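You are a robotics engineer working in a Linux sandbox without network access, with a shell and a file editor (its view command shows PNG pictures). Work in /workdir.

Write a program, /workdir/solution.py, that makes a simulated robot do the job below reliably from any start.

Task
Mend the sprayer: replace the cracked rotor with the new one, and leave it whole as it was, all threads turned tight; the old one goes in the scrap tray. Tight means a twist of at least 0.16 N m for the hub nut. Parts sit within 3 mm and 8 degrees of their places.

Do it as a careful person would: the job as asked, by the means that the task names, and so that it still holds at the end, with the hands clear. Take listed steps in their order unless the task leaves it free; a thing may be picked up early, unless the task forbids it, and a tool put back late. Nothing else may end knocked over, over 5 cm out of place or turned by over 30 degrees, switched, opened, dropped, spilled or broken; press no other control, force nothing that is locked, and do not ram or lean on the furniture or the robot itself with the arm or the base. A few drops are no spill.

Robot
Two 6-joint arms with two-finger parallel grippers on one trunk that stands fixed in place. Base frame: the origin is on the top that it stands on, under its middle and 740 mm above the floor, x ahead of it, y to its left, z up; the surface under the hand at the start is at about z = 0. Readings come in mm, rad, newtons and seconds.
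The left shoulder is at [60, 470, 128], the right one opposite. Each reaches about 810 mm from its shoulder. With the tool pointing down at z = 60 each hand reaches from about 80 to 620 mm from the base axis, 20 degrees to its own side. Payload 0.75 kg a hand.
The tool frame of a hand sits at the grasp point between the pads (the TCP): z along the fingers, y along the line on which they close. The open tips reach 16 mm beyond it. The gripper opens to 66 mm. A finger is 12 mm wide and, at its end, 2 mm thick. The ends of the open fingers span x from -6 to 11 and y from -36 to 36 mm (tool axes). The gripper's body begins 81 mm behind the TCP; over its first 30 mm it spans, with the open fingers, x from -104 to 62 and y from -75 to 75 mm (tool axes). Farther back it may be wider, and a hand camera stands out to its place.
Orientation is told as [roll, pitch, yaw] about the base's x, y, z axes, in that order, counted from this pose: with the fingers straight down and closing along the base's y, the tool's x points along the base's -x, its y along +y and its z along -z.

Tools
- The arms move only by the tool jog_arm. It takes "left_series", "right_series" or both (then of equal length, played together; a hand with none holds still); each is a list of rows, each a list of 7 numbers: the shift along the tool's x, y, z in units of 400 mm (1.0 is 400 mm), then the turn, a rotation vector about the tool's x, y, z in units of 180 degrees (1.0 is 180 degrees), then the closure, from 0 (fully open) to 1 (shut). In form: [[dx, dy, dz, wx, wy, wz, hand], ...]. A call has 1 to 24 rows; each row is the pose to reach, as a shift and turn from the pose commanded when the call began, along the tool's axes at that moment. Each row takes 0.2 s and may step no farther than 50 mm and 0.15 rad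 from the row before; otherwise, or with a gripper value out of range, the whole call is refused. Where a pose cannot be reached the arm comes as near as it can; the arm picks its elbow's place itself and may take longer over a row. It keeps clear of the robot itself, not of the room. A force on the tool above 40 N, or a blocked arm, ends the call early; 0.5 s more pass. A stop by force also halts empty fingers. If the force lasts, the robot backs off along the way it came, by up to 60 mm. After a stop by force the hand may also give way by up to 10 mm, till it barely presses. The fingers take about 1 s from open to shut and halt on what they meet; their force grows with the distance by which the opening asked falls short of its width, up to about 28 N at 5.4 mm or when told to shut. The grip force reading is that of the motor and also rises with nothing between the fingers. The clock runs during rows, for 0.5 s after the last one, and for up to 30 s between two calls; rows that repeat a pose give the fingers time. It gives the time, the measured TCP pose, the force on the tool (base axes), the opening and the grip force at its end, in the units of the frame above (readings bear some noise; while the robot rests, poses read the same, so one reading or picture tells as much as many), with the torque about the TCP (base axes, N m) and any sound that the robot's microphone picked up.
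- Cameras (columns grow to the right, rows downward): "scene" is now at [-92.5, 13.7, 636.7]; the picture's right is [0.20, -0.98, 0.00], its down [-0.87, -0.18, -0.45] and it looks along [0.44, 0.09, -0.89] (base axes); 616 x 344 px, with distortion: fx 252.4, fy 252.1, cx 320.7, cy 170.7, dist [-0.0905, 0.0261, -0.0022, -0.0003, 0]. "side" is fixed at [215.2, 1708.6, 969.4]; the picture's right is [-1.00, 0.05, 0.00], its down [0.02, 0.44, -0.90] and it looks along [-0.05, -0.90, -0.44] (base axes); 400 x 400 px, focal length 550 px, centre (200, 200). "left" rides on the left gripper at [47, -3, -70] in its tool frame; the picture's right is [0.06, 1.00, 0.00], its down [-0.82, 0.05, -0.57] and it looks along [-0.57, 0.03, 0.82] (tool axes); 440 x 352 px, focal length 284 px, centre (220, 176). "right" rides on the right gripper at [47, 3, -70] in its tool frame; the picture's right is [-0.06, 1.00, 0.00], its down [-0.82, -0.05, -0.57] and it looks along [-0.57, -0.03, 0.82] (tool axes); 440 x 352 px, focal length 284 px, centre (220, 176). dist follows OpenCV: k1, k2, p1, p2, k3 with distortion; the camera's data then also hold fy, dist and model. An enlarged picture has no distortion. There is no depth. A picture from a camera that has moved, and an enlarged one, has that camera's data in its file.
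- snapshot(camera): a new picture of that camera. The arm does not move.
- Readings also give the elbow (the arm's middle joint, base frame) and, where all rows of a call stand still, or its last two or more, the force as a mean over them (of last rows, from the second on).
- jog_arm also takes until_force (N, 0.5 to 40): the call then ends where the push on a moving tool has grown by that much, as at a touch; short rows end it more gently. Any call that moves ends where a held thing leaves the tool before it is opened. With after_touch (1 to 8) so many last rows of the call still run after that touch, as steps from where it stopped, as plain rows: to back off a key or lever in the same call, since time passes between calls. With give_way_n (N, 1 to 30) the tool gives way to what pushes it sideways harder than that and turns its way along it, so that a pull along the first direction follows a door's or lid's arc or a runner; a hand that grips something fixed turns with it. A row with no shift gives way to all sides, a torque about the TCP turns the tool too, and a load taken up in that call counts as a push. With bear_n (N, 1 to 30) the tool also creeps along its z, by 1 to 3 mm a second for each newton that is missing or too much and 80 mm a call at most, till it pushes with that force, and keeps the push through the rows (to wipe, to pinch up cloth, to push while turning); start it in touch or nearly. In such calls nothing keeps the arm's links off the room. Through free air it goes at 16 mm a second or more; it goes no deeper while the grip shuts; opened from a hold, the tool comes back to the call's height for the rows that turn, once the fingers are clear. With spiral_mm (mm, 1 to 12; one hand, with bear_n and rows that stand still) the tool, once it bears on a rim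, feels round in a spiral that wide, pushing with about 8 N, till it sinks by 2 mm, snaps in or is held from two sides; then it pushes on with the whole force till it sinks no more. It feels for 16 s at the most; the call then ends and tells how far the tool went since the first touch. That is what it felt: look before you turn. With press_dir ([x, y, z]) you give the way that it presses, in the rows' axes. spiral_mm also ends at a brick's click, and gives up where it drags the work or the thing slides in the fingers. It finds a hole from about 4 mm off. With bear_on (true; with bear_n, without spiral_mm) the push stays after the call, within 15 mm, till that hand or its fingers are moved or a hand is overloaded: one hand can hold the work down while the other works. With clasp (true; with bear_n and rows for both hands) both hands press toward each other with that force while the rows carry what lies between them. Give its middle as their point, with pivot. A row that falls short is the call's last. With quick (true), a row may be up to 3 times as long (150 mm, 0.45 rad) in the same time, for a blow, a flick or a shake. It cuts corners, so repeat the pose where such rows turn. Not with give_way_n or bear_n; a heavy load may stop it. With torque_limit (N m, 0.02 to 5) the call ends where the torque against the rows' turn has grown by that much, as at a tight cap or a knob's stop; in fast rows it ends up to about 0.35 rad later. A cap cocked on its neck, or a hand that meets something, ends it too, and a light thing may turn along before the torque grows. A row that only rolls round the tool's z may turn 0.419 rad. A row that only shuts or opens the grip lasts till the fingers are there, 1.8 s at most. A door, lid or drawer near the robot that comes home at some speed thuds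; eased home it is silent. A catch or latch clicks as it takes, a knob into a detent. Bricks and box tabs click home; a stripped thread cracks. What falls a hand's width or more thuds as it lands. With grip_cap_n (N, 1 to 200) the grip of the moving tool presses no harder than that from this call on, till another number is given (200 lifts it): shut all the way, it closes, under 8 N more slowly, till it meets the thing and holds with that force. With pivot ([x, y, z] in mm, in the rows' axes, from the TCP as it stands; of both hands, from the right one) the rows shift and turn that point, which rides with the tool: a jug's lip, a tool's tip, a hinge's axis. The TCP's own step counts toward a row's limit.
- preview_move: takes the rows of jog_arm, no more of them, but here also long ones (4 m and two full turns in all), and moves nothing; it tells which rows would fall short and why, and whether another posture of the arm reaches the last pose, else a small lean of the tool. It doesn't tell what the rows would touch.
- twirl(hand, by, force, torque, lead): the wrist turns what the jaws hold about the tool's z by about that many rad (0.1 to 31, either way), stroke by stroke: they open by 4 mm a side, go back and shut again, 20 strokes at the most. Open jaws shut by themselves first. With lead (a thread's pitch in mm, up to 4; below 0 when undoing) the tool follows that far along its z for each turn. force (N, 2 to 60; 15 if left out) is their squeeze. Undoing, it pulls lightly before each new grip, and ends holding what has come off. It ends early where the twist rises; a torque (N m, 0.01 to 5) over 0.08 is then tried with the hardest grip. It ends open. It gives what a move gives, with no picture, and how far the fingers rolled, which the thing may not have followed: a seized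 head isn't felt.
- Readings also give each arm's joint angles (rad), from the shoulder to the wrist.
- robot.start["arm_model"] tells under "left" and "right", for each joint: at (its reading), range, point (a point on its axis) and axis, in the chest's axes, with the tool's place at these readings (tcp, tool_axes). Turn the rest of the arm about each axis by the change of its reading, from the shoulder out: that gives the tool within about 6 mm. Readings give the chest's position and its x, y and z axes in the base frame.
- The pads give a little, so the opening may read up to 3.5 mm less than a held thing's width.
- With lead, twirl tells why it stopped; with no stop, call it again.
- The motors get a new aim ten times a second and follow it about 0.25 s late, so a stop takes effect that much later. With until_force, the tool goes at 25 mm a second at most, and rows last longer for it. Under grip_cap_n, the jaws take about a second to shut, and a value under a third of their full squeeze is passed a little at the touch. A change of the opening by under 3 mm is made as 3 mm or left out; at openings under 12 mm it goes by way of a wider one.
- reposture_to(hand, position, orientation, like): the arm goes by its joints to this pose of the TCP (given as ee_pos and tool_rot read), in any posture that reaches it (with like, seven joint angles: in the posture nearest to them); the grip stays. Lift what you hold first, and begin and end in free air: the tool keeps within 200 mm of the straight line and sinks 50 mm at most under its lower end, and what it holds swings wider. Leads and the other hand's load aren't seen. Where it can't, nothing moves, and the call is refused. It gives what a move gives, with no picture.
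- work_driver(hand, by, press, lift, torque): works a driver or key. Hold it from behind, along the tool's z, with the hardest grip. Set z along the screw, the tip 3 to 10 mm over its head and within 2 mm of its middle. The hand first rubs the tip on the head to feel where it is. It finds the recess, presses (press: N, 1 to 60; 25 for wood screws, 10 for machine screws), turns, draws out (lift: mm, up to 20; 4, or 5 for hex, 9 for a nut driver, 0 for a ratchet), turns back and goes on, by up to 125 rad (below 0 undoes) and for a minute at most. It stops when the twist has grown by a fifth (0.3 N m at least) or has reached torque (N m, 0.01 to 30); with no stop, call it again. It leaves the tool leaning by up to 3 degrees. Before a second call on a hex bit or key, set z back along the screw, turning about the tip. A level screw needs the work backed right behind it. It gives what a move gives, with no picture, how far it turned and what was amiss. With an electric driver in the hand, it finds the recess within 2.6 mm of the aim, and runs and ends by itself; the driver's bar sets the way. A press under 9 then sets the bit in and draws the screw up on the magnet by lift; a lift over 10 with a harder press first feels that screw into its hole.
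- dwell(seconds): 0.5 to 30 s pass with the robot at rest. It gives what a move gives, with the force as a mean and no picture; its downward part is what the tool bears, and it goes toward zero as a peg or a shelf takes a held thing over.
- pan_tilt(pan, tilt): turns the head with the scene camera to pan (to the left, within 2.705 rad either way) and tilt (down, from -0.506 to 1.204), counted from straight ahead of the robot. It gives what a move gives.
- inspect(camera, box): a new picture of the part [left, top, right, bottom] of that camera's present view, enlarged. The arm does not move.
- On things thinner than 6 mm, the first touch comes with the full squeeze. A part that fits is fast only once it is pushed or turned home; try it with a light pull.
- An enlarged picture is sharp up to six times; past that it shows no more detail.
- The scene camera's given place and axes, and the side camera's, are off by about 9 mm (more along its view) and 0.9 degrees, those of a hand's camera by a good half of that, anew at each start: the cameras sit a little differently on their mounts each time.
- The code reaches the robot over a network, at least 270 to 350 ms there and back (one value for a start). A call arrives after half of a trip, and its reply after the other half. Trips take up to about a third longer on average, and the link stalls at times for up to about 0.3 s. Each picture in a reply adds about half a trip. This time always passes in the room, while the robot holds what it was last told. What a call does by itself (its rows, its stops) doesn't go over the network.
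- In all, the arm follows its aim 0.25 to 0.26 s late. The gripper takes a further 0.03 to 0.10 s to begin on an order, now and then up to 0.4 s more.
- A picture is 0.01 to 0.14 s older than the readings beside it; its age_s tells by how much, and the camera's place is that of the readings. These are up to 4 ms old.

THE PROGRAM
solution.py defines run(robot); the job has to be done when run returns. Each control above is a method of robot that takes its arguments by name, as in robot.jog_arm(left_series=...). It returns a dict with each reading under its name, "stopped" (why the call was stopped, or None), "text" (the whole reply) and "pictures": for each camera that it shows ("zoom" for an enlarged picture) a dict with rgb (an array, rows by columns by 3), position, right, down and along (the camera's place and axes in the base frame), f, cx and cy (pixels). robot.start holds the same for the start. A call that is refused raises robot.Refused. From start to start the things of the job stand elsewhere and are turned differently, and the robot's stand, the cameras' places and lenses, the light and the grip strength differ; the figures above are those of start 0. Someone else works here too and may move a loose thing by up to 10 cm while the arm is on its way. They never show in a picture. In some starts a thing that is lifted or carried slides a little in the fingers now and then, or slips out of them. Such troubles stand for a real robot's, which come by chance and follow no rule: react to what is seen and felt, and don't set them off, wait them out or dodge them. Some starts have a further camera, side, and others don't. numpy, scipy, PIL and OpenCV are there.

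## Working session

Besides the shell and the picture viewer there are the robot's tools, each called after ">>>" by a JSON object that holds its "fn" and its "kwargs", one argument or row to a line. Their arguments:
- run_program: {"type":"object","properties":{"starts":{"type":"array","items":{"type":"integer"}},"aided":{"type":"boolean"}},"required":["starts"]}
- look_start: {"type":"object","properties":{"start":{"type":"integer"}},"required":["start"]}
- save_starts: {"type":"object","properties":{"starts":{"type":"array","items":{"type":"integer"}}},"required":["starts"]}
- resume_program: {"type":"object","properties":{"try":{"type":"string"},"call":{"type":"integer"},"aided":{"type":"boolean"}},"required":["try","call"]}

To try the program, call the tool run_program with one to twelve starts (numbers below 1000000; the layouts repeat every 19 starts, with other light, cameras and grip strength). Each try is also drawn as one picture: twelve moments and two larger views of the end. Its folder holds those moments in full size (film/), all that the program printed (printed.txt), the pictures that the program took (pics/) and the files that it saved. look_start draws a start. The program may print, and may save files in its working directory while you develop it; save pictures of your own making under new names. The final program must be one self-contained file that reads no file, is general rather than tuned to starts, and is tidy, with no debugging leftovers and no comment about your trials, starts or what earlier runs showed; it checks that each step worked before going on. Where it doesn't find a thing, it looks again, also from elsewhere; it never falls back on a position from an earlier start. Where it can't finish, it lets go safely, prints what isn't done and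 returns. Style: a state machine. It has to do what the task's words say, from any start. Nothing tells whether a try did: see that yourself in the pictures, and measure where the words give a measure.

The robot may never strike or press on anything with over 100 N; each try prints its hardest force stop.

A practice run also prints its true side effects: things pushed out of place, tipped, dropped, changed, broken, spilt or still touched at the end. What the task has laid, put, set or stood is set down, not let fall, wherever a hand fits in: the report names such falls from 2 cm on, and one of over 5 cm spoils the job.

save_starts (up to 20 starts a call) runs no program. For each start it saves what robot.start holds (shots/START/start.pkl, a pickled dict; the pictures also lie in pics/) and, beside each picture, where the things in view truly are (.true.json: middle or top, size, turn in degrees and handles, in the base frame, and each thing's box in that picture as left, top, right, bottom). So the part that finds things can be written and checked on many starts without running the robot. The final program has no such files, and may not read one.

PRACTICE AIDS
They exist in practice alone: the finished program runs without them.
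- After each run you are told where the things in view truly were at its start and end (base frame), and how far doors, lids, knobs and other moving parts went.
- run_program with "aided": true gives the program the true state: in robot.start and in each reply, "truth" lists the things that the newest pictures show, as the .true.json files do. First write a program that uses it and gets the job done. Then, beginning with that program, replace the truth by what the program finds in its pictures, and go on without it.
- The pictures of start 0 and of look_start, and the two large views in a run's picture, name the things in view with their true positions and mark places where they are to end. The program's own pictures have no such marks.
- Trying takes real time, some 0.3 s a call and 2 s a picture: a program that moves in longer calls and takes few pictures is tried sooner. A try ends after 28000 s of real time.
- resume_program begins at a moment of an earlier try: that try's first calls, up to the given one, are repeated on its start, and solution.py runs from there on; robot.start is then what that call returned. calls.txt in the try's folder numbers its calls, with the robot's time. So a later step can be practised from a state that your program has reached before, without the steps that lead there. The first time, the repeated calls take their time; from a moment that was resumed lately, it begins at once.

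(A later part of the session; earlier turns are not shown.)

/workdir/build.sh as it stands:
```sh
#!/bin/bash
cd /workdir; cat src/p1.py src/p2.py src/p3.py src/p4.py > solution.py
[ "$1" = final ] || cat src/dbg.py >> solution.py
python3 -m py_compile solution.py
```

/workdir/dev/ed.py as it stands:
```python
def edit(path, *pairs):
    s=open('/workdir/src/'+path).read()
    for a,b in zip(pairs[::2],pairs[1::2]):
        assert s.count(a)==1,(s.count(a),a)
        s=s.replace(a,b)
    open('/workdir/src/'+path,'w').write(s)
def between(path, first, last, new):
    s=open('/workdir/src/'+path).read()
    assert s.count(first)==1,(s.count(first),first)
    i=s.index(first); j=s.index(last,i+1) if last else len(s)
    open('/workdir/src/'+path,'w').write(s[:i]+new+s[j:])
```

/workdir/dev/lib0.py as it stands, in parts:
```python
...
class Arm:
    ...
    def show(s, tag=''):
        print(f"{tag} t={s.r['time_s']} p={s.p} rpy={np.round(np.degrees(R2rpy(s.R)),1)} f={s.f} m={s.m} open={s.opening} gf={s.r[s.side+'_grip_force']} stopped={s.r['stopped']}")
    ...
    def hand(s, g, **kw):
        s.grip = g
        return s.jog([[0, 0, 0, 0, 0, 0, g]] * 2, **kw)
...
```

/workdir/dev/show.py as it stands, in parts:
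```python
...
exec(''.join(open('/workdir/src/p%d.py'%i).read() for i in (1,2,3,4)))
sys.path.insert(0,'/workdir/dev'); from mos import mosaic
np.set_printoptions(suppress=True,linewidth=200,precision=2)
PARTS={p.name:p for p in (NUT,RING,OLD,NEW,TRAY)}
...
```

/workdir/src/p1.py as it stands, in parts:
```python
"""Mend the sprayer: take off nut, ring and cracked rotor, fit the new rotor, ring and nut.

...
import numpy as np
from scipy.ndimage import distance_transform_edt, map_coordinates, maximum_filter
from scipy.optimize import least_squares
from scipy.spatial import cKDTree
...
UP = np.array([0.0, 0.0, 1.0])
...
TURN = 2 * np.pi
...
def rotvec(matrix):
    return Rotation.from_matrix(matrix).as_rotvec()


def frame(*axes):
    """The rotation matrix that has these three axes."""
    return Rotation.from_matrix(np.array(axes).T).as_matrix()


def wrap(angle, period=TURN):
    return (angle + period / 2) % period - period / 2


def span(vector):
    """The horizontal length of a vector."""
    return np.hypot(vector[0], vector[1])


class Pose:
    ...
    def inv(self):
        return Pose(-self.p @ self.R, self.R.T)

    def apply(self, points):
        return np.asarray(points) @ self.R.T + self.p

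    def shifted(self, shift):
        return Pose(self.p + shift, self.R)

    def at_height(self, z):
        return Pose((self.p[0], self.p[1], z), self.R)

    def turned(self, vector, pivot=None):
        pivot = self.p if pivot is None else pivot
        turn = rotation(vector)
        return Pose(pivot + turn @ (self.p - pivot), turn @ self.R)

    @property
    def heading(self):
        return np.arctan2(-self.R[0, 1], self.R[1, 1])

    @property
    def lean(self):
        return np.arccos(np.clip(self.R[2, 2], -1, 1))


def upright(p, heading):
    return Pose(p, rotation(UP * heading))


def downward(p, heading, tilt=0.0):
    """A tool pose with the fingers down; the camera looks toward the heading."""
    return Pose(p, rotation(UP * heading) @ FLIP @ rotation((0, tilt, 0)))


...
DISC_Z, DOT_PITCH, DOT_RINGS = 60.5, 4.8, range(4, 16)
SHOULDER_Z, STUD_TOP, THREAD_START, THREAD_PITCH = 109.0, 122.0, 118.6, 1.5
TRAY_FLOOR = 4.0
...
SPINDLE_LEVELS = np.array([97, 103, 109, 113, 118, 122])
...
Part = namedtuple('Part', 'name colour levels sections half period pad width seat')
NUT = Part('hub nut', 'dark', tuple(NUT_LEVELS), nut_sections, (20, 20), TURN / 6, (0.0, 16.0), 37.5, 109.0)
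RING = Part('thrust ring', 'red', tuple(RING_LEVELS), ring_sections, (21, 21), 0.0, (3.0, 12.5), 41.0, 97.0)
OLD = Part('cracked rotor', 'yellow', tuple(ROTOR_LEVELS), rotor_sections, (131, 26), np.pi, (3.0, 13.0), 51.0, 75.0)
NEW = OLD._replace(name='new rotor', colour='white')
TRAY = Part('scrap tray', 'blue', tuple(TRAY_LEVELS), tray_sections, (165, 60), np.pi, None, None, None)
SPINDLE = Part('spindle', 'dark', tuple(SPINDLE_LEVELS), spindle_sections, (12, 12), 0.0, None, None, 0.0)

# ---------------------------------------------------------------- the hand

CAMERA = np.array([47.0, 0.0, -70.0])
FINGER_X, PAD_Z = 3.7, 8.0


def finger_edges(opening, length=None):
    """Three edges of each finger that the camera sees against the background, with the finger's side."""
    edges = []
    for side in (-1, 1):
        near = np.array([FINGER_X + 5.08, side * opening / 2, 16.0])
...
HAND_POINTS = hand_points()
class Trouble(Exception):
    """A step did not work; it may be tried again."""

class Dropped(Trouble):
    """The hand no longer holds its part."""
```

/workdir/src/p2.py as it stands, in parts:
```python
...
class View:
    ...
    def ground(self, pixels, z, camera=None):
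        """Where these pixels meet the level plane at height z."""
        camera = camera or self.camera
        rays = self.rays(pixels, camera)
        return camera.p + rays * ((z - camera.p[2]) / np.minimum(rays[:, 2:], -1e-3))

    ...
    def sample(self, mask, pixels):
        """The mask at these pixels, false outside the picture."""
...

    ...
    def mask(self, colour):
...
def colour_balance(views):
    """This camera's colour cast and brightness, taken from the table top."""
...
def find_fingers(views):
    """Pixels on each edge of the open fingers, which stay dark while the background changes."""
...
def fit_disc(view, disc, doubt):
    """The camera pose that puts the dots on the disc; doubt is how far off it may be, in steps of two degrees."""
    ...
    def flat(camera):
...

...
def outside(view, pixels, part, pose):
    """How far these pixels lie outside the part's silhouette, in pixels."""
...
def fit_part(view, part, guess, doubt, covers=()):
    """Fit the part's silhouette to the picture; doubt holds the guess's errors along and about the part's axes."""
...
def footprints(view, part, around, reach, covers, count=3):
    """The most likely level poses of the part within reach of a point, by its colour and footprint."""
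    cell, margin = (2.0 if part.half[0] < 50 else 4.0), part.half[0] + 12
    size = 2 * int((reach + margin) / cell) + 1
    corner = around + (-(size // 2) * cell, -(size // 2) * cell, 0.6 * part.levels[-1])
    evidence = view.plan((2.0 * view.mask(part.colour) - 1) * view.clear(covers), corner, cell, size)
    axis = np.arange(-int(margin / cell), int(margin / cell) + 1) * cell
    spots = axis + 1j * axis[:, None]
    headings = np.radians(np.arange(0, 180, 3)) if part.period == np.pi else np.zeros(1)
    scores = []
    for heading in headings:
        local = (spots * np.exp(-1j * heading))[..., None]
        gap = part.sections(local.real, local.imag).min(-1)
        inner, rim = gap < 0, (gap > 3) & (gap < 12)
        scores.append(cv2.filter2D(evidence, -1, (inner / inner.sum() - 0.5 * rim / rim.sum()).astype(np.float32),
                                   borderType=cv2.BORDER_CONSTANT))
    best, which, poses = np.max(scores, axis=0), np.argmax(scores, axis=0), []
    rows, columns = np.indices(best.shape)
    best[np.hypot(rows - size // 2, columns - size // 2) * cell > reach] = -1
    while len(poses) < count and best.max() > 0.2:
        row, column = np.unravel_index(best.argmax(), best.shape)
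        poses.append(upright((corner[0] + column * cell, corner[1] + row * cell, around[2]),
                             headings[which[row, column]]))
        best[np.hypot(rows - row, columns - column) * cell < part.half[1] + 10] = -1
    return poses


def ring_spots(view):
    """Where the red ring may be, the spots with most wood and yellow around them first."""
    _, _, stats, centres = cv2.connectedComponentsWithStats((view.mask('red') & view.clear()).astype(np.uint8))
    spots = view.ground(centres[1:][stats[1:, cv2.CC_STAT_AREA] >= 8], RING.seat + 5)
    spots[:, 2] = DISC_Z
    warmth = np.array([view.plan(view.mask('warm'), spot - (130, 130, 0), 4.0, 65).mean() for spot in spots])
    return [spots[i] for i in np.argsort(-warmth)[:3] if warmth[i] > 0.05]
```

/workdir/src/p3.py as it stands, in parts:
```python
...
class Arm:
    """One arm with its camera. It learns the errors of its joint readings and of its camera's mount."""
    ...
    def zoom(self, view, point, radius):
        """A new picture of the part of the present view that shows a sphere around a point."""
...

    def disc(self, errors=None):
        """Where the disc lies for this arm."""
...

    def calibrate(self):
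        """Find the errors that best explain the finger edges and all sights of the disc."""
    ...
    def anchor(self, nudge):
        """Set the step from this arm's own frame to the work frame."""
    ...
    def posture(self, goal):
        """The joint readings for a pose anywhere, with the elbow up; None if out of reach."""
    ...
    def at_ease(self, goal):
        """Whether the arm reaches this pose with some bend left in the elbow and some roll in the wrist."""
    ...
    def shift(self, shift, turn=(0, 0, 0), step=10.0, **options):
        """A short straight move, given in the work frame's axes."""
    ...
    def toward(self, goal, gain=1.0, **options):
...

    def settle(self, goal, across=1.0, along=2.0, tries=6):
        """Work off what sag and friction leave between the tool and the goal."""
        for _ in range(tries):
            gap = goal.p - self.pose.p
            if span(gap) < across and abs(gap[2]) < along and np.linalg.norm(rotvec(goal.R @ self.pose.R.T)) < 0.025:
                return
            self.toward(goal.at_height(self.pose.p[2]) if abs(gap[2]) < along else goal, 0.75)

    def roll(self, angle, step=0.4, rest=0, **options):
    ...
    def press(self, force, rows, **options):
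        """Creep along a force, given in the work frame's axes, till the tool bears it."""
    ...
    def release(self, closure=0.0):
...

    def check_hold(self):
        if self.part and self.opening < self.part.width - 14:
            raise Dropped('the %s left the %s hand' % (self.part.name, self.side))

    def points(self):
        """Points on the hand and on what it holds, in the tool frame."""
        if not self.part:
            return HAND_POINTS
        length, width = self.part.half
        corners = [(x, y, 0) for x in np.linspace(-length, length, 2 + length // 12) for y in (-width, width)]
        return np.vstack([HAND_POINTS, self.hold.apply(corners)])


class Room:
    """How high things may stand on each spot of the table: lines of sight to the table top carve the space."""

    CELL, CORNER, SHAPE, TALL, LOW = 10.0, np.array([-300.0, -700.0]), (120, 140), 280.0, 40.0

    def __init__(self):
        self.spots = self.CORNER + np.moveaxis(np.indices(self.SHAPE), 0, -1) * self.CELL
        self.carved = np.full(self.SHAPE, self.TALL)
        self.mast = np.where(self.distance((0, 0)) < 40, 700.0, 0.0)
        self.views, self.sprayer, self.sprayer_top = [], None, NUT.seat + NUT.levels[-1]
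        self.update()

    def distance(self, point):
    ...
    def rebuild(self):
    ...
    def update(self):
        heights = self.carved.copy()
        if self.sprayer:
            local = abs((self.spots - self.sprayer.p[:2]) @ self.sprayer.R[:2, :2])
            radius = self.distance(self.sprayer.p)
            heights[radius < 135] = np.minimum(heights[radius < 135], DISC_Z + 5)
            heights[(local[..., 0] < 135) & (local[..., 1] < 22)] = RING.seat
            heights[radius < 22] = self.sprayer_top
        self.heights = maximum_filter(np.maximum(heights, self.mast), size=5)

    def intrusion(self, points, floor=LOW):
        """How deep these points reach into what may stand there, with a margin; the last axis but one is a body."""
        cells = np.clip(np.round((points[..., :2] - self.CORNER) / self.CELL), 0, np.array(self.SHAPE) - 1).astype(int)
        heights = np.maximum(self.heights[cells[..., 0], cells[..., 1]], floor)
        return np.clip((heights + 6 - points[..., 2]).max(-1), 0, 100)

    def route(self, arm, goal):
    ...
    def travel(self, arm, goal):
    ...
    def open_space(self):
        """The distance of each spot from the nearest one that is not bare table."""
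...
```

View /workdir/v/a.png

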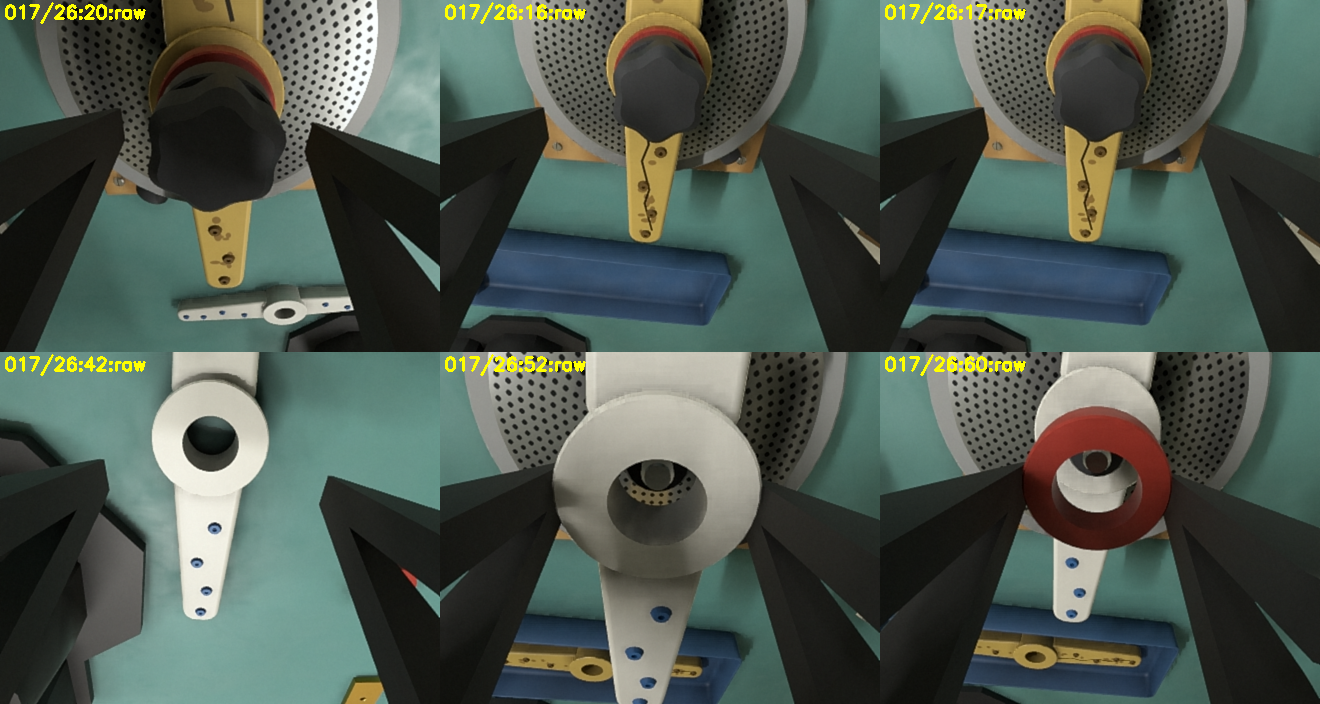

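```bash
cd /workdir && cp -r src src_v17 && python - <<'EOF'
import sys; sys.path.insert(0,'dev')
from ed import edit, between
edit('p1.py',
"from scipy.ndimage import distance_transform_edt, map_coordinates, maximum_filter\n",
"from scipy.ndimage import distance_transform_edt, map_coordinates, maximum_filter\n",
"""SPINDLE = Part('spindle', 'dark', tuple(SPINDLE_LEVELS), spindle_sections, (12, 12), 0.0, None, None, 0.0)
""",
"""SPINDLE = Part('spindle', 'dark', tuple(SPINDLE_LEVELS), spindle_sections, (12, 12), 0.0, None, None, 0.0)


def is_long(part):
    return part.period == np.pi


def spine(part):
    \"\"\"Points along the middle of a part's underside.\"\"\"
    return np.linspace(-1, 1, 9)[:, None] * (part.half[0] - part.half[1], 0, 0)

""",
'''

class Dropped(Trouble):
    """The hand no longer holds its part."""
''', '')
edit('p2.py',
"    headings = np.radians(np.arange(0, 180, 3)) if part.period == np.pi else np.zeros(1)\n",
"    headings = np.radians(np.arange(0, 180, 3)) if is_long(part) else np.zeros(1)\n",
"def ring_spots(view):",
'''def slid_poses(view, part, pose, tool, covers, count=4):
    """The poses to which a held part has most likely slid, by its colour in the picture."""
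    pixels = np.moveaxis(np.indices(view.size // 8), 0, -1).reshape(-1, 2) * 8 + 4
    evidence = view.sample(view.clear(covers), pixels) * (2 * view.sample(view.mask(part.colour), pixels) - 1)
    turns, grip = (0, -0.15, 0.15, -0.3, 0.3), tool.apply((0, 0, PAD_Z))
    poses = [pose.turned(pose.R[:, 2] * spin).shifted(tool.R[:, 0] * ahead - UP * down).turned(tool.R[:, 1] * tilt, grip)
             for ahead, down, tilt, spin in itertools.product((0, -6, 6, -12, 12), (0, 4, 8, 12, 16), turns,
                                                              turns if is_long(part) else [0])]
    return sorted(poses, key=lambda each: -evidence[outside(view, pixels, part, each) < 0].sum())[:count]


def ring_spots(view):''')
edit('p3.py',
'''    def settle(self, goal, across=1.0, along=2.0, tries=6):
        """Work off what sag and friction leave between the tool and the goal."""
        for _ in range(tries):
            gap = goal.p - self.pose.p
            if span(gap) < across and abs(gap[2]) < along and np.linalg.norm(rotvec(goal.R @ self.pose.R.T)) < 0.025:
                return
            self.toward(goal.at_height(self.pose.p[2]) if abs(gap[2]) < along else goal, 0.75)
''',
'''    def settle(self, goal, across, along):
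        """Work off what sag and friction leave between the tool and the goal."""
        for _ in range(6):
            gap, turn = goal.p - self.pose.p, np.linalg.norm(rotvec(goal.R @ self.pose.R.T))
            if span(gap) < across and abs(gap[2]) < along and turn < 0.025:
                return
            guard = {'until_force': 18} if np.linalg.norm(gap) > 8 else {}
            self.toward(goal.at_height(self.pose.p[2]) if abs(gap[2]) < along else goal, 0.75, **guard)
            self.check_hold()
''',
'''    def check_hold(self):
        if self.part and self.opening < self.part.width - 14:
            raise Dropped('the %s left the %s hand' % (self.part.name, self.side))
''',
'''    @property
    def load(self):
        """The pose of the held part."""
        return self.pose @ self.hold

    @property
    def lost_hold(self):
        return self.part is not None and self.opening < self.part.width - 14

    def check_hold(self):
        if self.lost_hold:
            raise Trouble('the %s slipped out of the %s hand' % (self.part.name, self.side))
''',
'''        """Points on the hand and on what it holds, in the tool frame."""''',
'''        """Points on the hand and, with room for a slide, under what it holds, in the tool frame."""''',
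"        corners = [(x, y, 0) for x in", "        corners = [(x, y, -8) for x in",
'''        self.heights = maximum_filter(np.maximum(heights, self.mast), size=5)

    def intrusion(self, points, floor=LOW):
        """How deep these points reach into what may stand there, with a margin; the last axis but one is a body."""
        cells = np.clip(np.round((points[..., :2] - self.CORNER) / self.CELL), 0, np.array(self.SHAPE) - 1).astype(int)
        heights = np.maximum(self.heights[cells[..., 0], cells[..., 1]], floor)
        return np.clip((heights + 6 - points[..., 2]).max(-1), 0, 100)
''',
'''        self.tops = np.maximum(heights, self.mast)
        self.heights = maximum_filter(self.tops, size=5)

    def occupy(self, point, radius):
        spots = self.distance(point) < radius
        self.carved[spots] = np.maximum(self.carved[spots], self.LOW)
        self.update()

    def cells(self, points):
        cells = np.clip(np.round((points[..., :2] - self.CORNER) / self.CELL), 0, np.array(self.SHAPE) - 1).astype(int)
        return cells[..., 0], cells[..., 1]

    def intrusion(self, points, floor=LOW, margin=16):
        """How deep these points reach into what may stand there; the last axis but one is a body."""
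        return np.clip((np.maximum(self.heights[self.cells(points)], floor) + margin - points[..., 2]).max(-1), 0, 100)
''',
"TALL, LOW = 10.0, np.array([-300.0, -700.0]), (120, 140), 280.0, 40.0", "TALL, LOW = 10.0, np.array([-300.0, -700.0]), (120, 140), 280.0, 35.0")
EOF
cat > src/p4.py <<'EOF'
# ---------------------------------------------------------------- the job

# How far a guess may be off, along and about the part's axes.
ON_TABLE = (12, 12, 4, 0.01, 0.01, 0.4)
ON_SPINDLE = (2, 2, 4, 0.01, 0.01, 0.4)
IN_HAND = (3, 1.5, 4, 0.025, 0.06, 0.3)

# Wrist strokes on the nut, and the twist readings (N m) that count as tight, friction included, and that end the turning.
STROKE, ROLL_END = 5.2, 2.6
TIGHT, AT_STOP = 0.27, 0.42

# High stands for a hand: x, distance to its own side and tilt.
HIGH = 325.0
REST_STAND = (220, 340, 0.3)
TABLE_STANDS = [(260, 230, 0.25), (120, 270, 0.3), REST_STAND, (350, 360, 0.3)]
SPRAYER_STANDS = [(260, 130, -0.1), (360, 180, -0.15), (170, 170, -0.1)]

GOALS = {OLD: 'put the cracked rotor in the tray', NEW: 'fit the new rotor', RING: 'refit the thrust ring',
         NUT: 'refit and tighten the hub nut'}
RETRIES, MOST_STATES = 5, 80


def convincing(sighting):
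    return sighting.edged > 0.55 and sighting.fill > 0.6 and sighting.spill < 0.5


class Job:
    """The state machine: each state does one step, checks it and returns the next state."""

    def __init__(self, robot):
        self.left, self.right = Arm(robot, 'left'), Arm(robot, 'right')
        self.mishaps = (Trouble, robot.Refused, ValueError, np.linalg.LinAlgError)
        self.room, self.disc, self.rotor_heading = Room(), None, None
        self.places, self.unseen, self.done = {}, set(), set()
        self.failed_grips, self.nut_started = [], False

    def run(self):
        state, troubles = self.survey, Counter()
        for _ in range(MOST_STATES):
            try:
                state = state()
            except self.mishaps as trouble:
                print('%s: %s' % (state.__name__, trouble))
                troubles[state] += 1
                if troubles[state] > RETRIES:
                    break
                state = self.recover
            if state is None:
                print('The sprayer is mended.')
                return
        self.give_up()

    # ---- states

    def survey(self):
        for arm in (self.right, self.left):
            self.learn_camera(arm)
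        self.learn_arm(self.right)
        self.withdraw(self.right)
        self.learn_arm(self.left)
        for view in self.room.views:
            part = NEW if view.arm is self.left else TRAY
            if part not in self.places:
                self.spot(view, part, view.ground([view.size / 2], 0)[0], 400)
        for part in (OLD, RING, NUT):
            self.places[part] = self.disc.at_height(part.seat)
        if not any(self.spot(view, OLD, self.places[OLD].p, 6) for view in self.room.views[:-4:-1]):
            raise Trouble('the cracked rotor is not seen on the sprayer')
        self.rotor_heading = self.places[OLD].heading
        self.room.sprayer = upright(self.disc.p, self.rotor_heading)
        self.room.update()
        return self.unscrew_nut

    def unscrew_nut(self):
        arm = self.left
        for _ in range(14):
            height = self.grip_nut(arm, -ROLL_END)
            low = arm.pose.p[2]
            arm.roll(-STROKE, rest=4, bear_n=3, press_dir=[0, 0, -1])
            if height > THREAD_START - 3 and arm.pose.p[2] < low + 10:
                self.pull(arm)
            if arm.pose.p[2] > low + 5:
                self.lift(arm)
                return self.park_nut
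            self.leave_nut(arm)
        raise Trouble('the nut does not come off')

    def park_nut(self):
        self.room.set_sprayer_top(STUD_TOP)
        self.park(self.left, NUT)
        return self.decide

    def park_ring(self):
        self.park(self.left, RING)
        return self.scrap_old_rotor

    def scrap_old_rotor(self):
        arm = self.right
        self.withdraw(self.left)
        self.find(arm, TRAY)
        self.take(arm, OLD)
        for _ in range(4):
            tray = self.places[TRAY]
            self.room.travel(arm, self.best_goal(arm, self.tray_floor(), 60).shifted(UP * 70))
            if not self.spot(self.look_at_load(arm), TRAY, tray.p, 130):
                self.find(arm, TRAY)
            if span(self.places[TRAY].p - tray.p) < 12 and self.turn_between(TRAY, tray) < 0.06:
                break
        else:
            raise Trouble('the tray is not seen twice in the same place')
        self.room.travel(arm, self.best_goal(arm, self.tray_floor(), 60).shifted(UP * 70))
        self.set_down(arm, self.tray_floor())
        self.find(arm, TRAY)
        ends = (self.places[TRAY].inv() @ self.places[OLD]).apply(spine(OLD))
        if (abs(ends) > (150, 52, 16)).any():
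            raise Trouble('the cracked rotor does not lie in the tray')
        self.done.add(OLD)
        return self.fit_new_rotor

    def fit_new_rotor(self):
        self.withdraw(self.right)
        self.fit_on_spindle(self.left, NEW)
        return self.decide

    def straighten_rotor(self):
        arm = self.left
        self.grasp(arm, NEW)
        arm.shift((0, 0, 0), UP * wrap(self.rotor_heading - arm.load.heading, np.pi))
        self.leave_on_spindle(arm)
        return self.decide

    def fit_ring(self):
        self.fit_on_spindle(self.left, RING)
        return self.start_nut

    def start_nut(self):
        arm = self.left
        self.nut_started = False
        self.take(arm, NUT)
        if self.held_in_line(arm):
            self.insert(arm, self.disc.at_height(THREAD_START), STUD_TOP, self.heading_for_roll(arm, ROLL_END))
        if not self.held_in_line(arm):
            return self.park_nut
        arm.roll(STROKE, step=0.25, rest=2, bear_n=4)
        low = arm.pose.p[2]
        self.pull(arm)
        if arm.pose.p[2] > low + 5:
            raise Trouble('the thread did not catch')
        self.leave_nut(arm)
        self.nut_started = True
        return self.tighten_nut

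    def tighten_nut(self):
        arm = self.left
        for _ in range(12):
            near_seat = self.grip_nut(arm, ROLL_END) < NUT.seat + 2.5
            arm.roll(STROKE, step=0.22 if near_seat else 0.4, bear_n=2, torque_limit=0.15)
            twist = self.snug(arm) if arm.stopped else 0.0
            self.leave_nut(arm)
            if twist > TIGHT:
                self.confirm(arm, NUT, 6)
                if not self.seated(NUT):
                    break
                print('The hub nut is on its seat, tightened to a reading of %.2f N m.' % twist)
                self.done.add(NUT)
                return self.check
        self.nut_started = False
        raise Trouble('the nut does not get tight on its seat')

    def check(self):
        arm = self.left
        arm.grip(0.0)
        self.room.travel(arm, self.lookout_over(arm, self.disc.at_height(180), self.rotor_heading))
        self.confirm(arm, NEW, 6)
        if self.rotor_askew():
            return self.straighten_rotor
        self.withdraw(arm)
        return None

    def recover(self):
        """Free the hands, and find what has slipped out or was not seen in its place."""
        for arm in (self.left, self.right):
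            if arm.lost_hold:
                self.places[arm.part] = upright(arm.load.at_height(0).p, arm.load.heading)
                self.unseen.add(arm.part)
                arm.release()
            elif arm.part and self.on_spindle(arm.load.p) and arm.load.p[2] < STUD_TOP:
                self.touch_down(arm, arm.pose.shifted(UP * (arm.part.seat - arm.load.p[2])))
                self.places[arm.part] = upright(arm.load.p, arm.load.heading)
                arm.release()
            if arm.pose.p[2] < 165:
                arm.shift(UP * (170 - arm.pose.p[2]), until_force=25)
        for part in list(self.unseen):
            arm, other = (self.right, self.left) if part is OLD else (self.left, self.right)
            self.withdraw(other)
            self.find(arm, part)
        return self.decide

    def decide(self):
        """Go to the first step that is still open."""
        if self.rotor_heading is None:
            return self.survey
        if self.mounted(NUT) and not self.nut_started:
            return self.unscrew_nut
        if OLD not in self.done:
            if not self.parked(NUT):
                return self.park_nut
            return self.scrap_old_rotor if self.parked(RING) else self.park_ring
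        if NEW not in self.done:
            return self.fit_new_rotor
        if RING not in self.done:
            return self.straighten_rotor if self.rotor_askew() and not self.left.part else self.fit_ring
        if not self.mounted(NUT):
            return self.start_nut
        return self.check if NUT in self.done else self.tighten_nut

    def give_up(self):
        """Set down what the hands hold, move them clear and say what is left."""
        for arm in (self.left, self.right):
            for step in (self.put_away, self.put_down_here, self.withdraw):
                try:
                    step(arm)
                except self.mishaps as trouble:
                    print('%s: %s' % (step.__name__, trouble))
        left = [goal for part, goal in GOALS.items() if part not in self.done]
        print('Not done: %s.' % ', '.join(left or ['the final check']))

    def put_away(self, arm):
        if arm.part and not arm.lost_hold:
            self.park(arm, arm.part)

    def put_down_here(self, arm):
        if arm.part and not arm.lost_hold:
            self.touch_down(arm, arm.pose.shifted(-UP * arm.load.p[2]))
        arm.release()

    # ---- where things stand

    def on_spindle(self, point):
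        return span(point - self.disc.p) < 8 and point[2] > DISC_Z

    def mounted(self, part):
        return part in self.places and self.on_spindle(self.places[part].p)

    def parked(self, part):
        return part in self.places and self.places[part].p[2] < 10

    def seated(self, part):
        pose = self.places[part]
        return span(pose.p - self.disc.p) < 2.5 and abs(pose.p[2] - part.seat) < 2.5

    def turn_between(self, part, pose):
        """How far a long part is turned from a pose."""
        return abs(wrap(self.places[part].heading - pose.heading, np.pi)) if is_long(part) else 0.0

    def rotor_askew(self):
        return self.turn_between(NEW, self.room.sprayer) > 0.06

    def tray_floor(self):
        return self.places[TRAY].shifted(UP * TRAY_FLOOR)

    # ---- getting to know the cameras, the arms and the room

    def lookouts(self, arm, stands):
        """High poses from which a hand sees its side of the table."""
        return [downward((x, arm.outward * y, HIGH), arm.inward, tilt) for x, y, tilt in stands]

    def withdraw(self, arm):
        rest, = self.lookouts(arm, [REST_STAND])
        if np.linalg.norm(rest.p - arm.pose.p) > 30:
            self.room.travel(arm, rest)

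    def learn_camera(self, arm):
        """Colour balance and mount of a hand camera, from pictures of the table."""
        views = []
        arm.grip(0.0)
        for pose in self.lookouts(arm, TABLE_STANDS):
            self.room.travel(arm, pose)
            views.append(arm.look())
        arm.balance, arm.fingers, arm.open_view = colour_balance(views), find_fingers(views), views[0]
        arm.calibrate()
        self.room.views += views

    def learn_arm(self, arm):
        """Find the sprayer and calibrate the arm on its disc from several sides."""
        for pose in self.lookouts(arm, SPRAYER_STANDS + TABLE_STANDS):
            self.room.travel(arm, pose)
            view = arm.look()
            self.room.views.append(view)
            if any(self.meet_disc(arm, arm.zoom(view, spot, 100), Pose(spot), 3) for spot in ring_spots(view)):
                break
        else:
            raise Trouble('the sprayer is not found')
        stands = [(arm.outward * 90, 215, 0), (0, 180, arm.outward), (0, 180, 0)]
        for aside, z, turn in stands[::1 if arm is self.left else 2]:
            place = self.disc.shifted((0, aside, z - DISC_Z))
            self.room.travel(arm, self.lookout_over(arm, place, arm.inward + turn))
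            view = arm.look()
            self.room.views.append(view)
            self.meet_disc(arm, view, self.disc, 1)
        if len(arm.disc_fits) < 2:
            raise Trouble('the filter disc is not seen well enough')

    def meet_disc(self, arm, view, guess, doubt):
        """Fit the disc in this picture, calibrate the arm anew and lay the work frame by it."""
        camera = fit_disc(view, guess, doubt)
        if camera is None:
            return False
        if not arm.disc_fits:
            seen = view.camera @ camera.inv() @ guess
            arm.first_disc = upright(seen.at_height(DISC_Z).p, seen.heading)
        arm.disc_fits.append((view, camera.inv() @ guess))
        arm.calibrate()
        self.disc = self.room.sprayer = arm.disc().at_height(DISC_Z)
        for each in (self.left, self.right):
            if each.disc_fits:
                each.anchor(self.disc @ each.disc().inv())
        self.room.rebuild()
        return True

    # ---- looking

    def look(self, arm):
        """A new picture; near the sprayer its disc corrects the hand's pose."""
        view = arm.look()
        if span(arm.pose.p - self.disc.p) < 100 and arm.pose.p[2] < 230:
            camera = fit_disc(view, self.disc, 0)
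            if camera and np.linalg.norm(camera.p - view.camera.p) < 15:
                arm.anchor(camera @ view.camera.inv() @ arm.nudge)
                view.camera = camera
        return view

    def lookout_over(self, arm, place, heading):
        """The most upright reachable tool pose at a place, with this heading or the opposite one."""
        for tilt, turn in itertools.product(np.arange(0, -0.7, -0.1), (0, np.pi)):
            pose = downward(place.p, heading + turn, tilt)
            if arm.at_ease(pose):
                return pose
        raise Trouble('the %s arm cannot get over there' % arm.side)

    def spot(self, view, part, around, reach):
        """Look for a part near a point in this picture and note its place."""
        arm, known, mounted = view.arm, self.places.get(part), self.on_spindle(around)
        covers = [(arm.part, arm.load)] if arm.part else []
        if mounted:
            covers += [(other, pose) for other, pose in self.places.items()
                       if other is not part and self.on_spindle(pose.p) and pose.p[2] > around[2] + 5]
            covers += [] if part is NUT else [(SPINDLE, self.disc.at_height(0))]
        if part is TRAY and self.parked(OLD):
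            covers.append((OLD, self.places[OLD]))
        guesses = [known] if known and np.linalg.norm(known.p - around) < reach else []
        for guess in guesses + footprints(view, part, around, reach, covers):
            sighting = fit_part(view, part, guess, ON_SPINDLE if mounted else ON_TABLE, covers)
            if convincing(sighting) and (sighting.play < 4 or guess is known and arm.part):
                self.places[part] = upright(sighting.pose.p, sighting.pose.heading)
                self.unseen.discard(part)
                return True
        return False

    def confirm(self, arm, part, reach):
        """See that a part is near the place noted for it."""
        if not any(self.spot(self.look(arm), part, self.places[part].p, reach) for _ in range(2)):
            self.unseen.add(part)
            raise Trouble('the %s is not seen where it should be' % part.name)

    def find(self, arm, part):
        """Look for a part on the table and on the sprayer: over its last place, and then from elsewhere."""
        known, stands = self.places.get(part), self.lookouts(arm, TABLE_STANDS + SPRAYER_STANDS)
        if known:
            stands = [downward(known.at_height(z).p, arm.inward + turn, tilt) for z, turn, tilt in
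                      ((240, 0, 0.4), (240, 1.2, 0.4), (200, 0, 0), (200, -1.2, 0), (180, 0, -0.3))] + stands
        levels = [] if part is TRAY else [DISC_Z, part.seat, THREAD_START]
        for stand in filter(arm.at_ease, stands):
            self.room.travel(arm, stand)
            view = self.look(arm)
            areas = [(view.ground([view.size / 2], 0)[0], 350)] + [(self.disc.at_height(z).p, 110) for z in levels]
            if any(self.spot(view, part, *area) for area in areas):
                return
        raise Trouble('the %s is not found' % part.name)

    def look_at_load(self, arm):
        """See how the part sits in the fingers now."""
        view = self.look(arm)
        part, pose = arm.part, arm.load
        pierced = part is not NUT and self.on_spindle(pose.p) and pose.p[2] + part.levels[-1] < STUD_TOP
        covers = [(SPINDLE, self.disc.at_height(0))] if pierced else []
        sightings = [fit_part(view, part, pose, IN_HAND, covers)]
        if sightings[0].edged < 0.7 or not convincing(sightings[0]):
            sightings += [fit_part(view, part, guess, IN_HAND, covers)
                          for guess in slid_poses(view, part, pose, arm.pose, covers)]
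        best = max(filter(convincing, sightings), key=lambda sighting: sighting.edged, default=None)
        if best:
            arm.hold = arm.pose.inv() @ best.pose
        return view

    # ---- picking up

    def grip_pose(self, part, pose, heading, tilt=0.0):
        ahead, height = part.pad
        return downward(pose.p + UP * height, heading, tilt) @ Pose((-ahead, 0, -PAD_Z))

    def crowding(self, arm, goal):
        """How far hand and camera would reach into what stands around this pose, the arm's own foot included."""
        room, tips = self.room, goal.apply([(FINGER_X, y, 16) for y in (-44, -36, 36, 44)])
        return (room.intrusion(goal.apply(HAND_POINTS[HAND_POINTS[:, 2] < -30]), 0, 6)
                + np.clip(room.tops[room.cells(tips)] - tips[:, 2], 0, 20).mean()
                + 3 * max(195 - span(goal.apply((0, 0, -110)) - arm.shoulder), 0))

    def hover_height(self, pose):
        """How far above its grip on a part the hand is clear of what stands there."""
        over_sprayer = span(pose.p - self.disc.p) < 60
        return self.room.sprayer_top + 16 - pose.p[2] if over_sprayer else 65

    def choose_grip(self, arm, part):
        """The heading and tilt with which the part is best taken."""
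        pose, choices = self.places[part], []
        headings = pose.heading + np.array([0, np.pi]) if is_long(part) else arm.inward + np.arange(8) * TURN / 8
        for heading, tilt in itertools.product(headings, np.arange(-0.6, 0.61, 0.1)):
            grip = self.grip_pose(part, pose, heading, tilt)
            if arm.at_ease(grip) and arm.at_ease(grip.shifted(UP * self.hover_height(pose))):
                failures = sum(span(grip.p - other.p) < 20 and np.linalg.norm(rotvec(grip.R @ other.R.T)) < 0.25
                               for other in self.failed_grips)
                cost = self.crowding(arm, grip) + 100 * abs(tilt) + 2 * abs(wrap(heading - arm.inward)) + 60 * failures
                choices.append((cost, heading, tilt))
        if not choices:
            raise Trouble('the %s is out of reach' % part.name)
        return min(choices)[1:]

    def approach(self, arm, part):
        """Bring the open fingers around a part, looking again on the way down; false if that has to start anew."""
        heading, tilt = self.choose_grip(arm, part)
        mounted, hover = self.mounted(part), self.hover_height(self.places[part])
        for rise in (hover, min(hover - 1, 25), 0):
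            before = self.places[part]
            if is_long(part):
                heading += wrap(before.heading - heading, np.pi)
            goal = self.grip_pose(part, before, heading, tilt).shifted(UP * rise)
            if rise == hover:
                self.room.travel(arm, goal)
            else:
                arm.toward(goal.shifted(UP * 2), step=6, until_force=12)
                arm.settle(goal, *((2, 4) if rise else (1, 1.5)))
            found = self.spot(self.look(arm), part, before.p, 6 if mounted else 130)
            moved = span(self.places[part].p - before.p) > (25 if rise == hover else 6)
            if not found or moved or self.turn_between(part, before) > 0.15:
                arm.shift(UP * (hover - rise))
                if not found:
                    self.find(arm, part)
                return False
        goal = self.grip_pose(part, self.places[part], heading, tilt)
        arm.settle(goal, 1.5, 1.5)
        if np.linalg.norm(goal.p - arm.pose.p) > 4:
            self.failed_grips.append(goal)
            arm.shift(UP * hover)
            return False
        return True

    def close_on(self, arm, part):
        hold = arm.pose.inv() @ self.places[part]
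        if not is_long(part):
            spare = self.places[part].heading - arm.pose.heading
            hold = hold @ upright((0, 0, 0), (wrap(spare, part.period) if part.period else 0) - spare)
        arm.grip(1.0)
        width = arm.opening
        if abs(width - part.width) > 2.8:
            arm.release()
            raise Trouble('the fingers shut to %.0f mm, which is not the %s' % (width, part.name))
        arm.part, arm.hold = part, Pose(hold.p * (1, 0, 1), hold.R)
        del self.places[part]

    def grasp(self, arm, part):
        arm.release()
        if part not in self.places:
            self.find(arm, part)
        if not any(self.approach(arm, part) for _ in range(5)):
            raise Trouble('the fingers do not get around the %s' % part.name)
        self.close_on(arm, part)

    def lift(self, arm):
        """Raise the held part straight up till it is clear."""
        start, over_sprayer = arm.pose, span(arm.load.p - self.disc.p) < 110
        clear = STUD_TOP + 10 if over_sprayer else 45
        for _ in range(12):
            if arm.load.p[2] > clear:
                self.look_at_load(arm)
                if arm.load.p[2] > clear - 2:
                    break
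            arm.toward(start.at_height(arm.pose.p[2] + min(clear + 5 - arm.load.p[2], 20)), step=5)
            arm.check_hold()
        else:
            raise Trouble('the %s is stuck' % arm.part.name)
        if over_sprayer and arm.load.p[2] < clear + 20:
            # A stretched arm dips as its joints turn back, so it leaves on a rising slope.
            back = (arm.shoulder - arm.pose.p) * (1, 1, 0)
            arm.shift(UP * 30 + 18 * back / span(back), step=6)
            arm.check_hold()

    def take(self, arm, part):
        """Pick a part up, unless the hand holds it already."""
        if arm.part is not part:
            self.grasp(arm, part)
        self.lift(arm)

    # ---- putting down

    def best_goal(self, arm, place, rise, heading=None):
        """The tool pose that puts the held part at this place, turned as suits the arm, with room to rise from it."""
        if is_long(arm.part):
            turns = place.heading + np.array([0, np.pi])
        else:
            headings = arm.inward + np.arange(8) * TURN / 8 if heading is None else np.array([heading])
            turns = headings - arm.hold.inv().heading
        goals = [upright(place.p, turn) @ arm.hold.inv() for turn in turns]
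        goals = [goal for goal in goals if all(arm.posture(goal.shifted(UP * z)) is not None for z in (0, rise))]
        if not goals:
            raise Trouble('the place for the %s is out of reach' % arm.part.name)
        return min(goals, key=lambda goal: self.crowding(arm, goal) + 5 * abs(wrap(goal.heading - arm.pose.heading)))

    def touch_down(self, arm, goal):
        """Lower the tool till the held part rests on something."""
        idle = 0
        while arm.pose.p[2] > goal.p[2] + 5 and idle < 3:
            before = arm.pose.p[2]
            arm.toward(goal.at_height(max(before - 7, goal.p[2] + 2)), step=2, until_force=10)
            arm.check_hold()
            idle = idle + 1 if before - arm.pose.p[2] < 1 else 0
        arm.press(-2 * UP, 8)
        arm.check_hold()

    def set_down(self, arm, place):
        """Stand the held part on a level place below the hand, let go and see where it is."""
        part, goal = arm.part, self.best_goal(arm, place, 0)
        arm.toward(goal.shifted(UP * 40), until_force=15)
        self.look_at_load(arm)
        goal = self.best_goal(arm, place, 0, goal.heading)
        arm.toward(goal.shifted(UP * 10), step=5, until_force=12)
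        self.touch_down(arm, goal)
        if arm.load.p[2] > place.p[2] + 9:
            self.room.occupy(place.p, 40)
            raise Trouble('something is in the way under the %s' % part.name)
        self.places[part] = upright(arm.load.at_height(place.p[2]).p, arm.load.heading)
        arm.release()
        arm.shift(UP * 65)
        if not self.spot(self.look(arm), part, self.places[part].p, 40):
            self.find(arm, part)

    def parking_place(self, arm):
        """A bare spot of table near the sprayer with room for the held part and the hand."""
        room, part, choices = self.room, arm.part, []
        space = room.open_space()
        for other, pose in self.places.items():
            for point in pose.apply(spine(other)) if pose.p[2] < 20 else ():
                space = np.minimum(space, room.distance(point) - other.half[1] - 15)
        remoteness = room.distance(self.disc.p) + 5 * np.maximum(abs(room.distance(arm.shoulder) - 340) - 120, 0)
        for heading in arm.inward + np.arange(-2, 2) * TURN / 8 * is_long(part):
            under = room.spots[:, :, None] + upright((0, 0, 0), heading).apply(spine(part))[:, :2]
            free = space[room.cells(under)].min(-1)
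            cost = remoteness + 8 * np.maximum(60 - free, 0)
            for index in np.argsort(cost, axis=None)[:400:4]:
                place = upright((*room.spots.reshape(-1, 2)[index], 0), heading)
                grip = self.grip_pose(part, place, heading)
                if free.flat[index] > part.half[1] + 5 and arm.at_ease(grip):
                    choices.append((cost.flat[index] + 10 * self.crowding(arm, grip), place))
            if not is_long(part):
                break
        if not choices:
            raise Trouble('there is no free spot on the table')
        return min(choices, key=lambda choice: choice[0])[1]

    def park(self, arm, part):
        self.take(arm, part)
        place = self.parking_place(arm)
        self.room.travel(arm, self.best_goal(arm, place, 70).shifted(UP * 70))
        self.set_down(arm, place)

    def insert(self, arm, seat, gate, heading=None):
        """Lower the held part over the spindle or the stud, whose top is at gate, down to its seat."""
        def goal_at(z):
            return self.best_goal(arm, seat, 0, heading).shifted(UP * (z - seat.p[2]))

        arrival = STUD_TOP + 26 - seat.p[2]
        first = self.best_goal(arm, seat, arrival, heading)
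        heading = first.heading
        self.room.travel(arm, first.shifted(UP * arrival))
        for _ in range(3):
            for z, across in ((STUD_TOP + 9, 1.5), (gate + 4, 0.7), (gate + 3, 0.7)):
                self.look_at_load(arm)
                arm.settle(goal_at(z), across, 2.5)
            self.touch_down(arm, goal_at(seat.p[2]))
            self.look_at_load(arm)
            if arm.load.p[2] < seat.p[2] + 1.8:
                return
            arm.toward(goal_at(STUD_TOP + 14), step=5)
        raise Trouble('the %s does not go on' % arm.part.name)

    def leave_on_spindle(self, arm):
        """Let go of the held part, rise and see that it sits on its seat."""
        part = arm.part
        self.places[part] = upright(self.disc.at_height(part.seat).p, arm.load.heading)
        arm.release()
        arm.shift(UP * (self.room.sprayer_top + 35 - arm.pose.p[2]))
        self.confirm(arm, part, 6)
        if not self.seated(part):
            raise Trouble('the %s is not on its seat' % part.name)

    def fit_on_spindle(self, arm, part):
        self.take(arm, part)
        self.insert(arm, self.room.sprayer.at_height(part.seat), SHOULDER_Z)
        self.leave_on_spindle(arm)
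        self.done.add(part)

    # ---- turning the nut

    def heading_for_roll(self, arm, roll):
        """The heading over the sprayer at which the last joint reads roll."""
        return np.arctan2(*(self.disc.p - arm.shoulder)[1::-1]) - arm.sense * (roll + arm.errors[5])

    def held_in_line(self, arm):
        """Whether the held nut's axis is that of the wrist."""
        return span(arm.hold.p) < 4.5 and arm.hold.lean > np.pi - 0.08

    def grip_nut(self, arm, roll):
        """See how high the nut stands and grip it, with the wrist wound to roll."""
        if span(arm.pose.p - self.disc.p) > 8 or arm.pose.lean < np.pi - 0.1:
            self.room.travel(arm, downward(self.disc.at_height(175).p, arm.inward))
        self.confirm(arm, NUT, 6)
        arm.roll(arm.joints[-1] - roll)
        place = self.disc.at_height(self.places[NUT].p[2])
        goal = self.grip_pose(NUT, place, arm.pose.heading)
        if arm.pose.p[2] > goal.p[2] + 12:
            arm.toward(goal.shifted(UP * 6), step=6, until_force=12)
        arm.settle(goal, 1.2, 2.0)
        self.close_on(arm, NUT)
        return place.p[2]

    def leave_nut(self, arm):
        arm.check_hold()
        self.places[NUT] = upright(self.disc.at_height(arm.load.p[2]).p, arm.load.heading)
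        self.room.set_sprayer_top(arm.load.p[2] + NUT.levels[-1])
        arm.release(0.15)

    def pull(self, arm):
        """Pull lightly at what the hand holds."""
        arm.press(3 * UP, 10)
        arm.check_hold()

    def snug(self, arm):
        """Turn on in small steps till the nut is at its stop; gives the twist read."""
        twist = 0.0
        for step in range(14):
            if arm.joints[-1] < arm.chain.low[-1] + 0.15:
                return 0.0
            arm.roll(0.05, rest=3)
            twist = max(twist, arm.moment[2])
            if twist > AT_STOP or (step == 4 and twist < 0.13):
                break
        return twist


def run(robot):
    Job(robot).run()
EOF
python - <<'EOF'
import sys; sys.path.insert(0,'/workdir/dev')
from ed import edit
edit('p3.py', "    def occupy(self, point, radius):", """    def set_sprayer_top(self, height):
        self.sprayer_top = height
        self.update()

    def occupy(self, point, radius):""")
EOF
cat > dev/inhand.py <<'EOF'
"""inhand.py RUN ids: rerun the in-hand search"""
import sys,time
args=sys.argv[1:]
exec(open('/workdir/dev/show.py').read().split("if __name__")[0])
L,V=load(args[0])
for i in args[1:]:
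    v=V[int(i)]; name,gp,gR,p,R,doubt,cov=v.fits[0]; part=PARTS[name]; covers=[(PARTS.get(a,SPINDLE),Pose(b,c)) for a,b,c in cov]
    t=time.time(); G=[Pose(gp,gR)]+slid_poses(v,part,Pose(gp,gR),v.tool,covers); t=time.time()-t
    for g in G:
        s=fit_part(v,part,g,IN_HAND,covers); print(i,name[:7],'guess',(v.tool.inv()@g).p.round(0),'fit',(v.tool.inv()@s.pose).p.round(1),'h%.0f lean %.1f'%(np.degrees(s.pose.heading),np.degrees(s.pose.lean)),np.round(s[1:],2))
    print('  t',round(t,1),[(x['yaw'],x.get('tilt')) for x in v.truth or [] if x['name']==name])
EOF
./build.sh; python dev/inhand.py 017/28 39; python dev/inhand.py 017/36 39 43; python dev/inhand.py 017/33 39; python dev/inhand.py 017/24 63 39
```

```text
39 cracked guess [ 8. -0. 21.] fit [-0.6 -1.3 24.4] h-170 lean 11.5 [0.36 0.71 0.3  0.21]
39 cracked guess [ 1. -0. 25.] fit [-0.1 -1.7 23.5] h170 lean 11.4 [0.85 0.92 0.   0.19]
39 cracked guess [-1. -0. 25.] fit [-0.1 -1.6 23.5] h170 lean 11.4 [0.85 0.92 0.   0.19]
39 cracked guess [-1. -0. 29.] fit [-0.1 -1.6 23.5] h170 lean 11.5 [0.86 0.92 0.   0.19]
39 cracked guess [ 0. -0. 22.] fit [-0.1 -1.7 23.5] h170 lean 11.4 [0.85 0.92 0.   0.19]
  t 0.6 [(169.0, 11)]
39 cracked guess [ 7. -0. 19.] fit [ 3.8 -7.  18.1] h-179 lean 8.0 [0.18 0.75 0.41 0.91]
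39 cracked guess [ 0. -0. 23.] fit [ 2.3 -1.1 20.6] h173 lean 5.8 [0.85 0.93 0.   0.34]
39 cracked guess [ 5. -0. 20.] fit [ 2.3 -1.1 20.6] h173 lean 5.8 [0.85 0.93 0.   0.34]
39 cracked guess [-4. -0. 26.] fit [ 2.2 -1.1 20.7] h173 lean 5.8 [0.84 0.93 0.   0.34]
39 cracked guess [ 1. -0. 27.] fit [ 2.3 -1.1 20.6] h173 lean 5.8 [0.85 0.93 0.   0.34]
  t 0.7 [(173.0, 6)]
43 cracked guess [ 7. -0. 19.] fit [-4.4 -4.8 30.7] h179 lean 13.4 [0.22 0.81 0.51 0.4 ]
43 cracked guess [ 0. -0. 23.] fit [ 1.9 -1.  21. ] h174 lean 5.6 [0.83 0.9  0.   0.35]
43 cracked guess [ 5. -0. 20.] fit [ 3.  -0.5 20.8] h174 lean 5.7 [0.82 0.9  0.   0.44]
43 cracked guess [-5. -0. 26.] fit [ 1.9 -1.  21. ] h174 lean 5.6 [0.84 0.9  0.   0.34]
43 cracked guess [ 1. -0. 27.] fit [ 1.8 -1.  21. ] h174 lean 5.6 [0.83 0.9  0.   0.35]
  t 0.6 [(174.0, 5)]
39 cracked guess [ 2.  2. 21.] fit [15.   1.4 21.2] h-19 lean 18.5 [0.44 0.93 0.25 0.12]
39 cracked guess [13.  2. 26.] fit [14.8  1.2 21.6] h-24 lean 18.4 [0.92 0.98 0.   0.11]
39 cracked guess [18.  2. 20.] fit [14.8  1.2 21.6] h-24 lean 18.4 [0.92 0.98 0.   0.11]
39 cracked guess [13.  2. 30.] fit [14.8  1.2 21.6] h-24 lean 18.4 [0.92 0.98 0.   0.11]
39 cracked guess [18.  2. 24.] fit [14.8  1.2 21.6] h-24 lean 18.4 [0.92 0.98 0.   0.11]
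  t 0.7 [(-25.0, 19)]
63 hub nut guess [-0. -0. 25.] fit [ 0.2  0.6 36.6] h-117 lean 0.4 [0.91 0.94 0.   0.18]
63 hub nut guess [ 0.  0. 37.] fit [ 0.2  0.6 36.7] h-117 lean 0.5 [0.9  0.94 0.   0.18]
63 hub nut guess [-1.  0. 42.] fit [ 0.3  0.5 37.6] h-118 lean 4.5 [0.84 0.94 0.   0.18]
63 hub nut guess [-2.  0. 43.] fit [ 0.8  0.5 38. ] h-120 lean 9.6 [0.77 0.94 0.   0.19]
63 hub nut guess [-5.  0. 41.] fit [ 0.2  0.7 36.1] h-116 lean 2.2 [0.9  0.94 0.   0.18]
  t 0.2 [(-56.0, 1)]
39 cracked guess [ 1.  0. 19.] fit [11.3  1.3 19.6] h-180 lean 5.4 [0.96 0.94 0.   0.12]
39 cracked guess [ 7.  0. 23.] fit [11.3  1.3 19.6] h-180 lean 5.4 [0.96 0.94 0.   0.12]
39 cracked guess [ 6.  1. 27.] fit [11.3  1.3 19.6] h-180 lean 5.4 [0.96 0.94 0.   0.12]
39 cracked guess [ 5.  0. 23.] fit [11.3  1.3 19.7] h-180 lean 5.4 [0.96 0.94 0.   0.11]
39 cracked guess [ 5.  0. 20.] fit [11.3  1.3 19.7] h-180 lean 5.4 [0.96 0.94 0.   0.11]
  t 0.8 [(-179.0, 6)]
```

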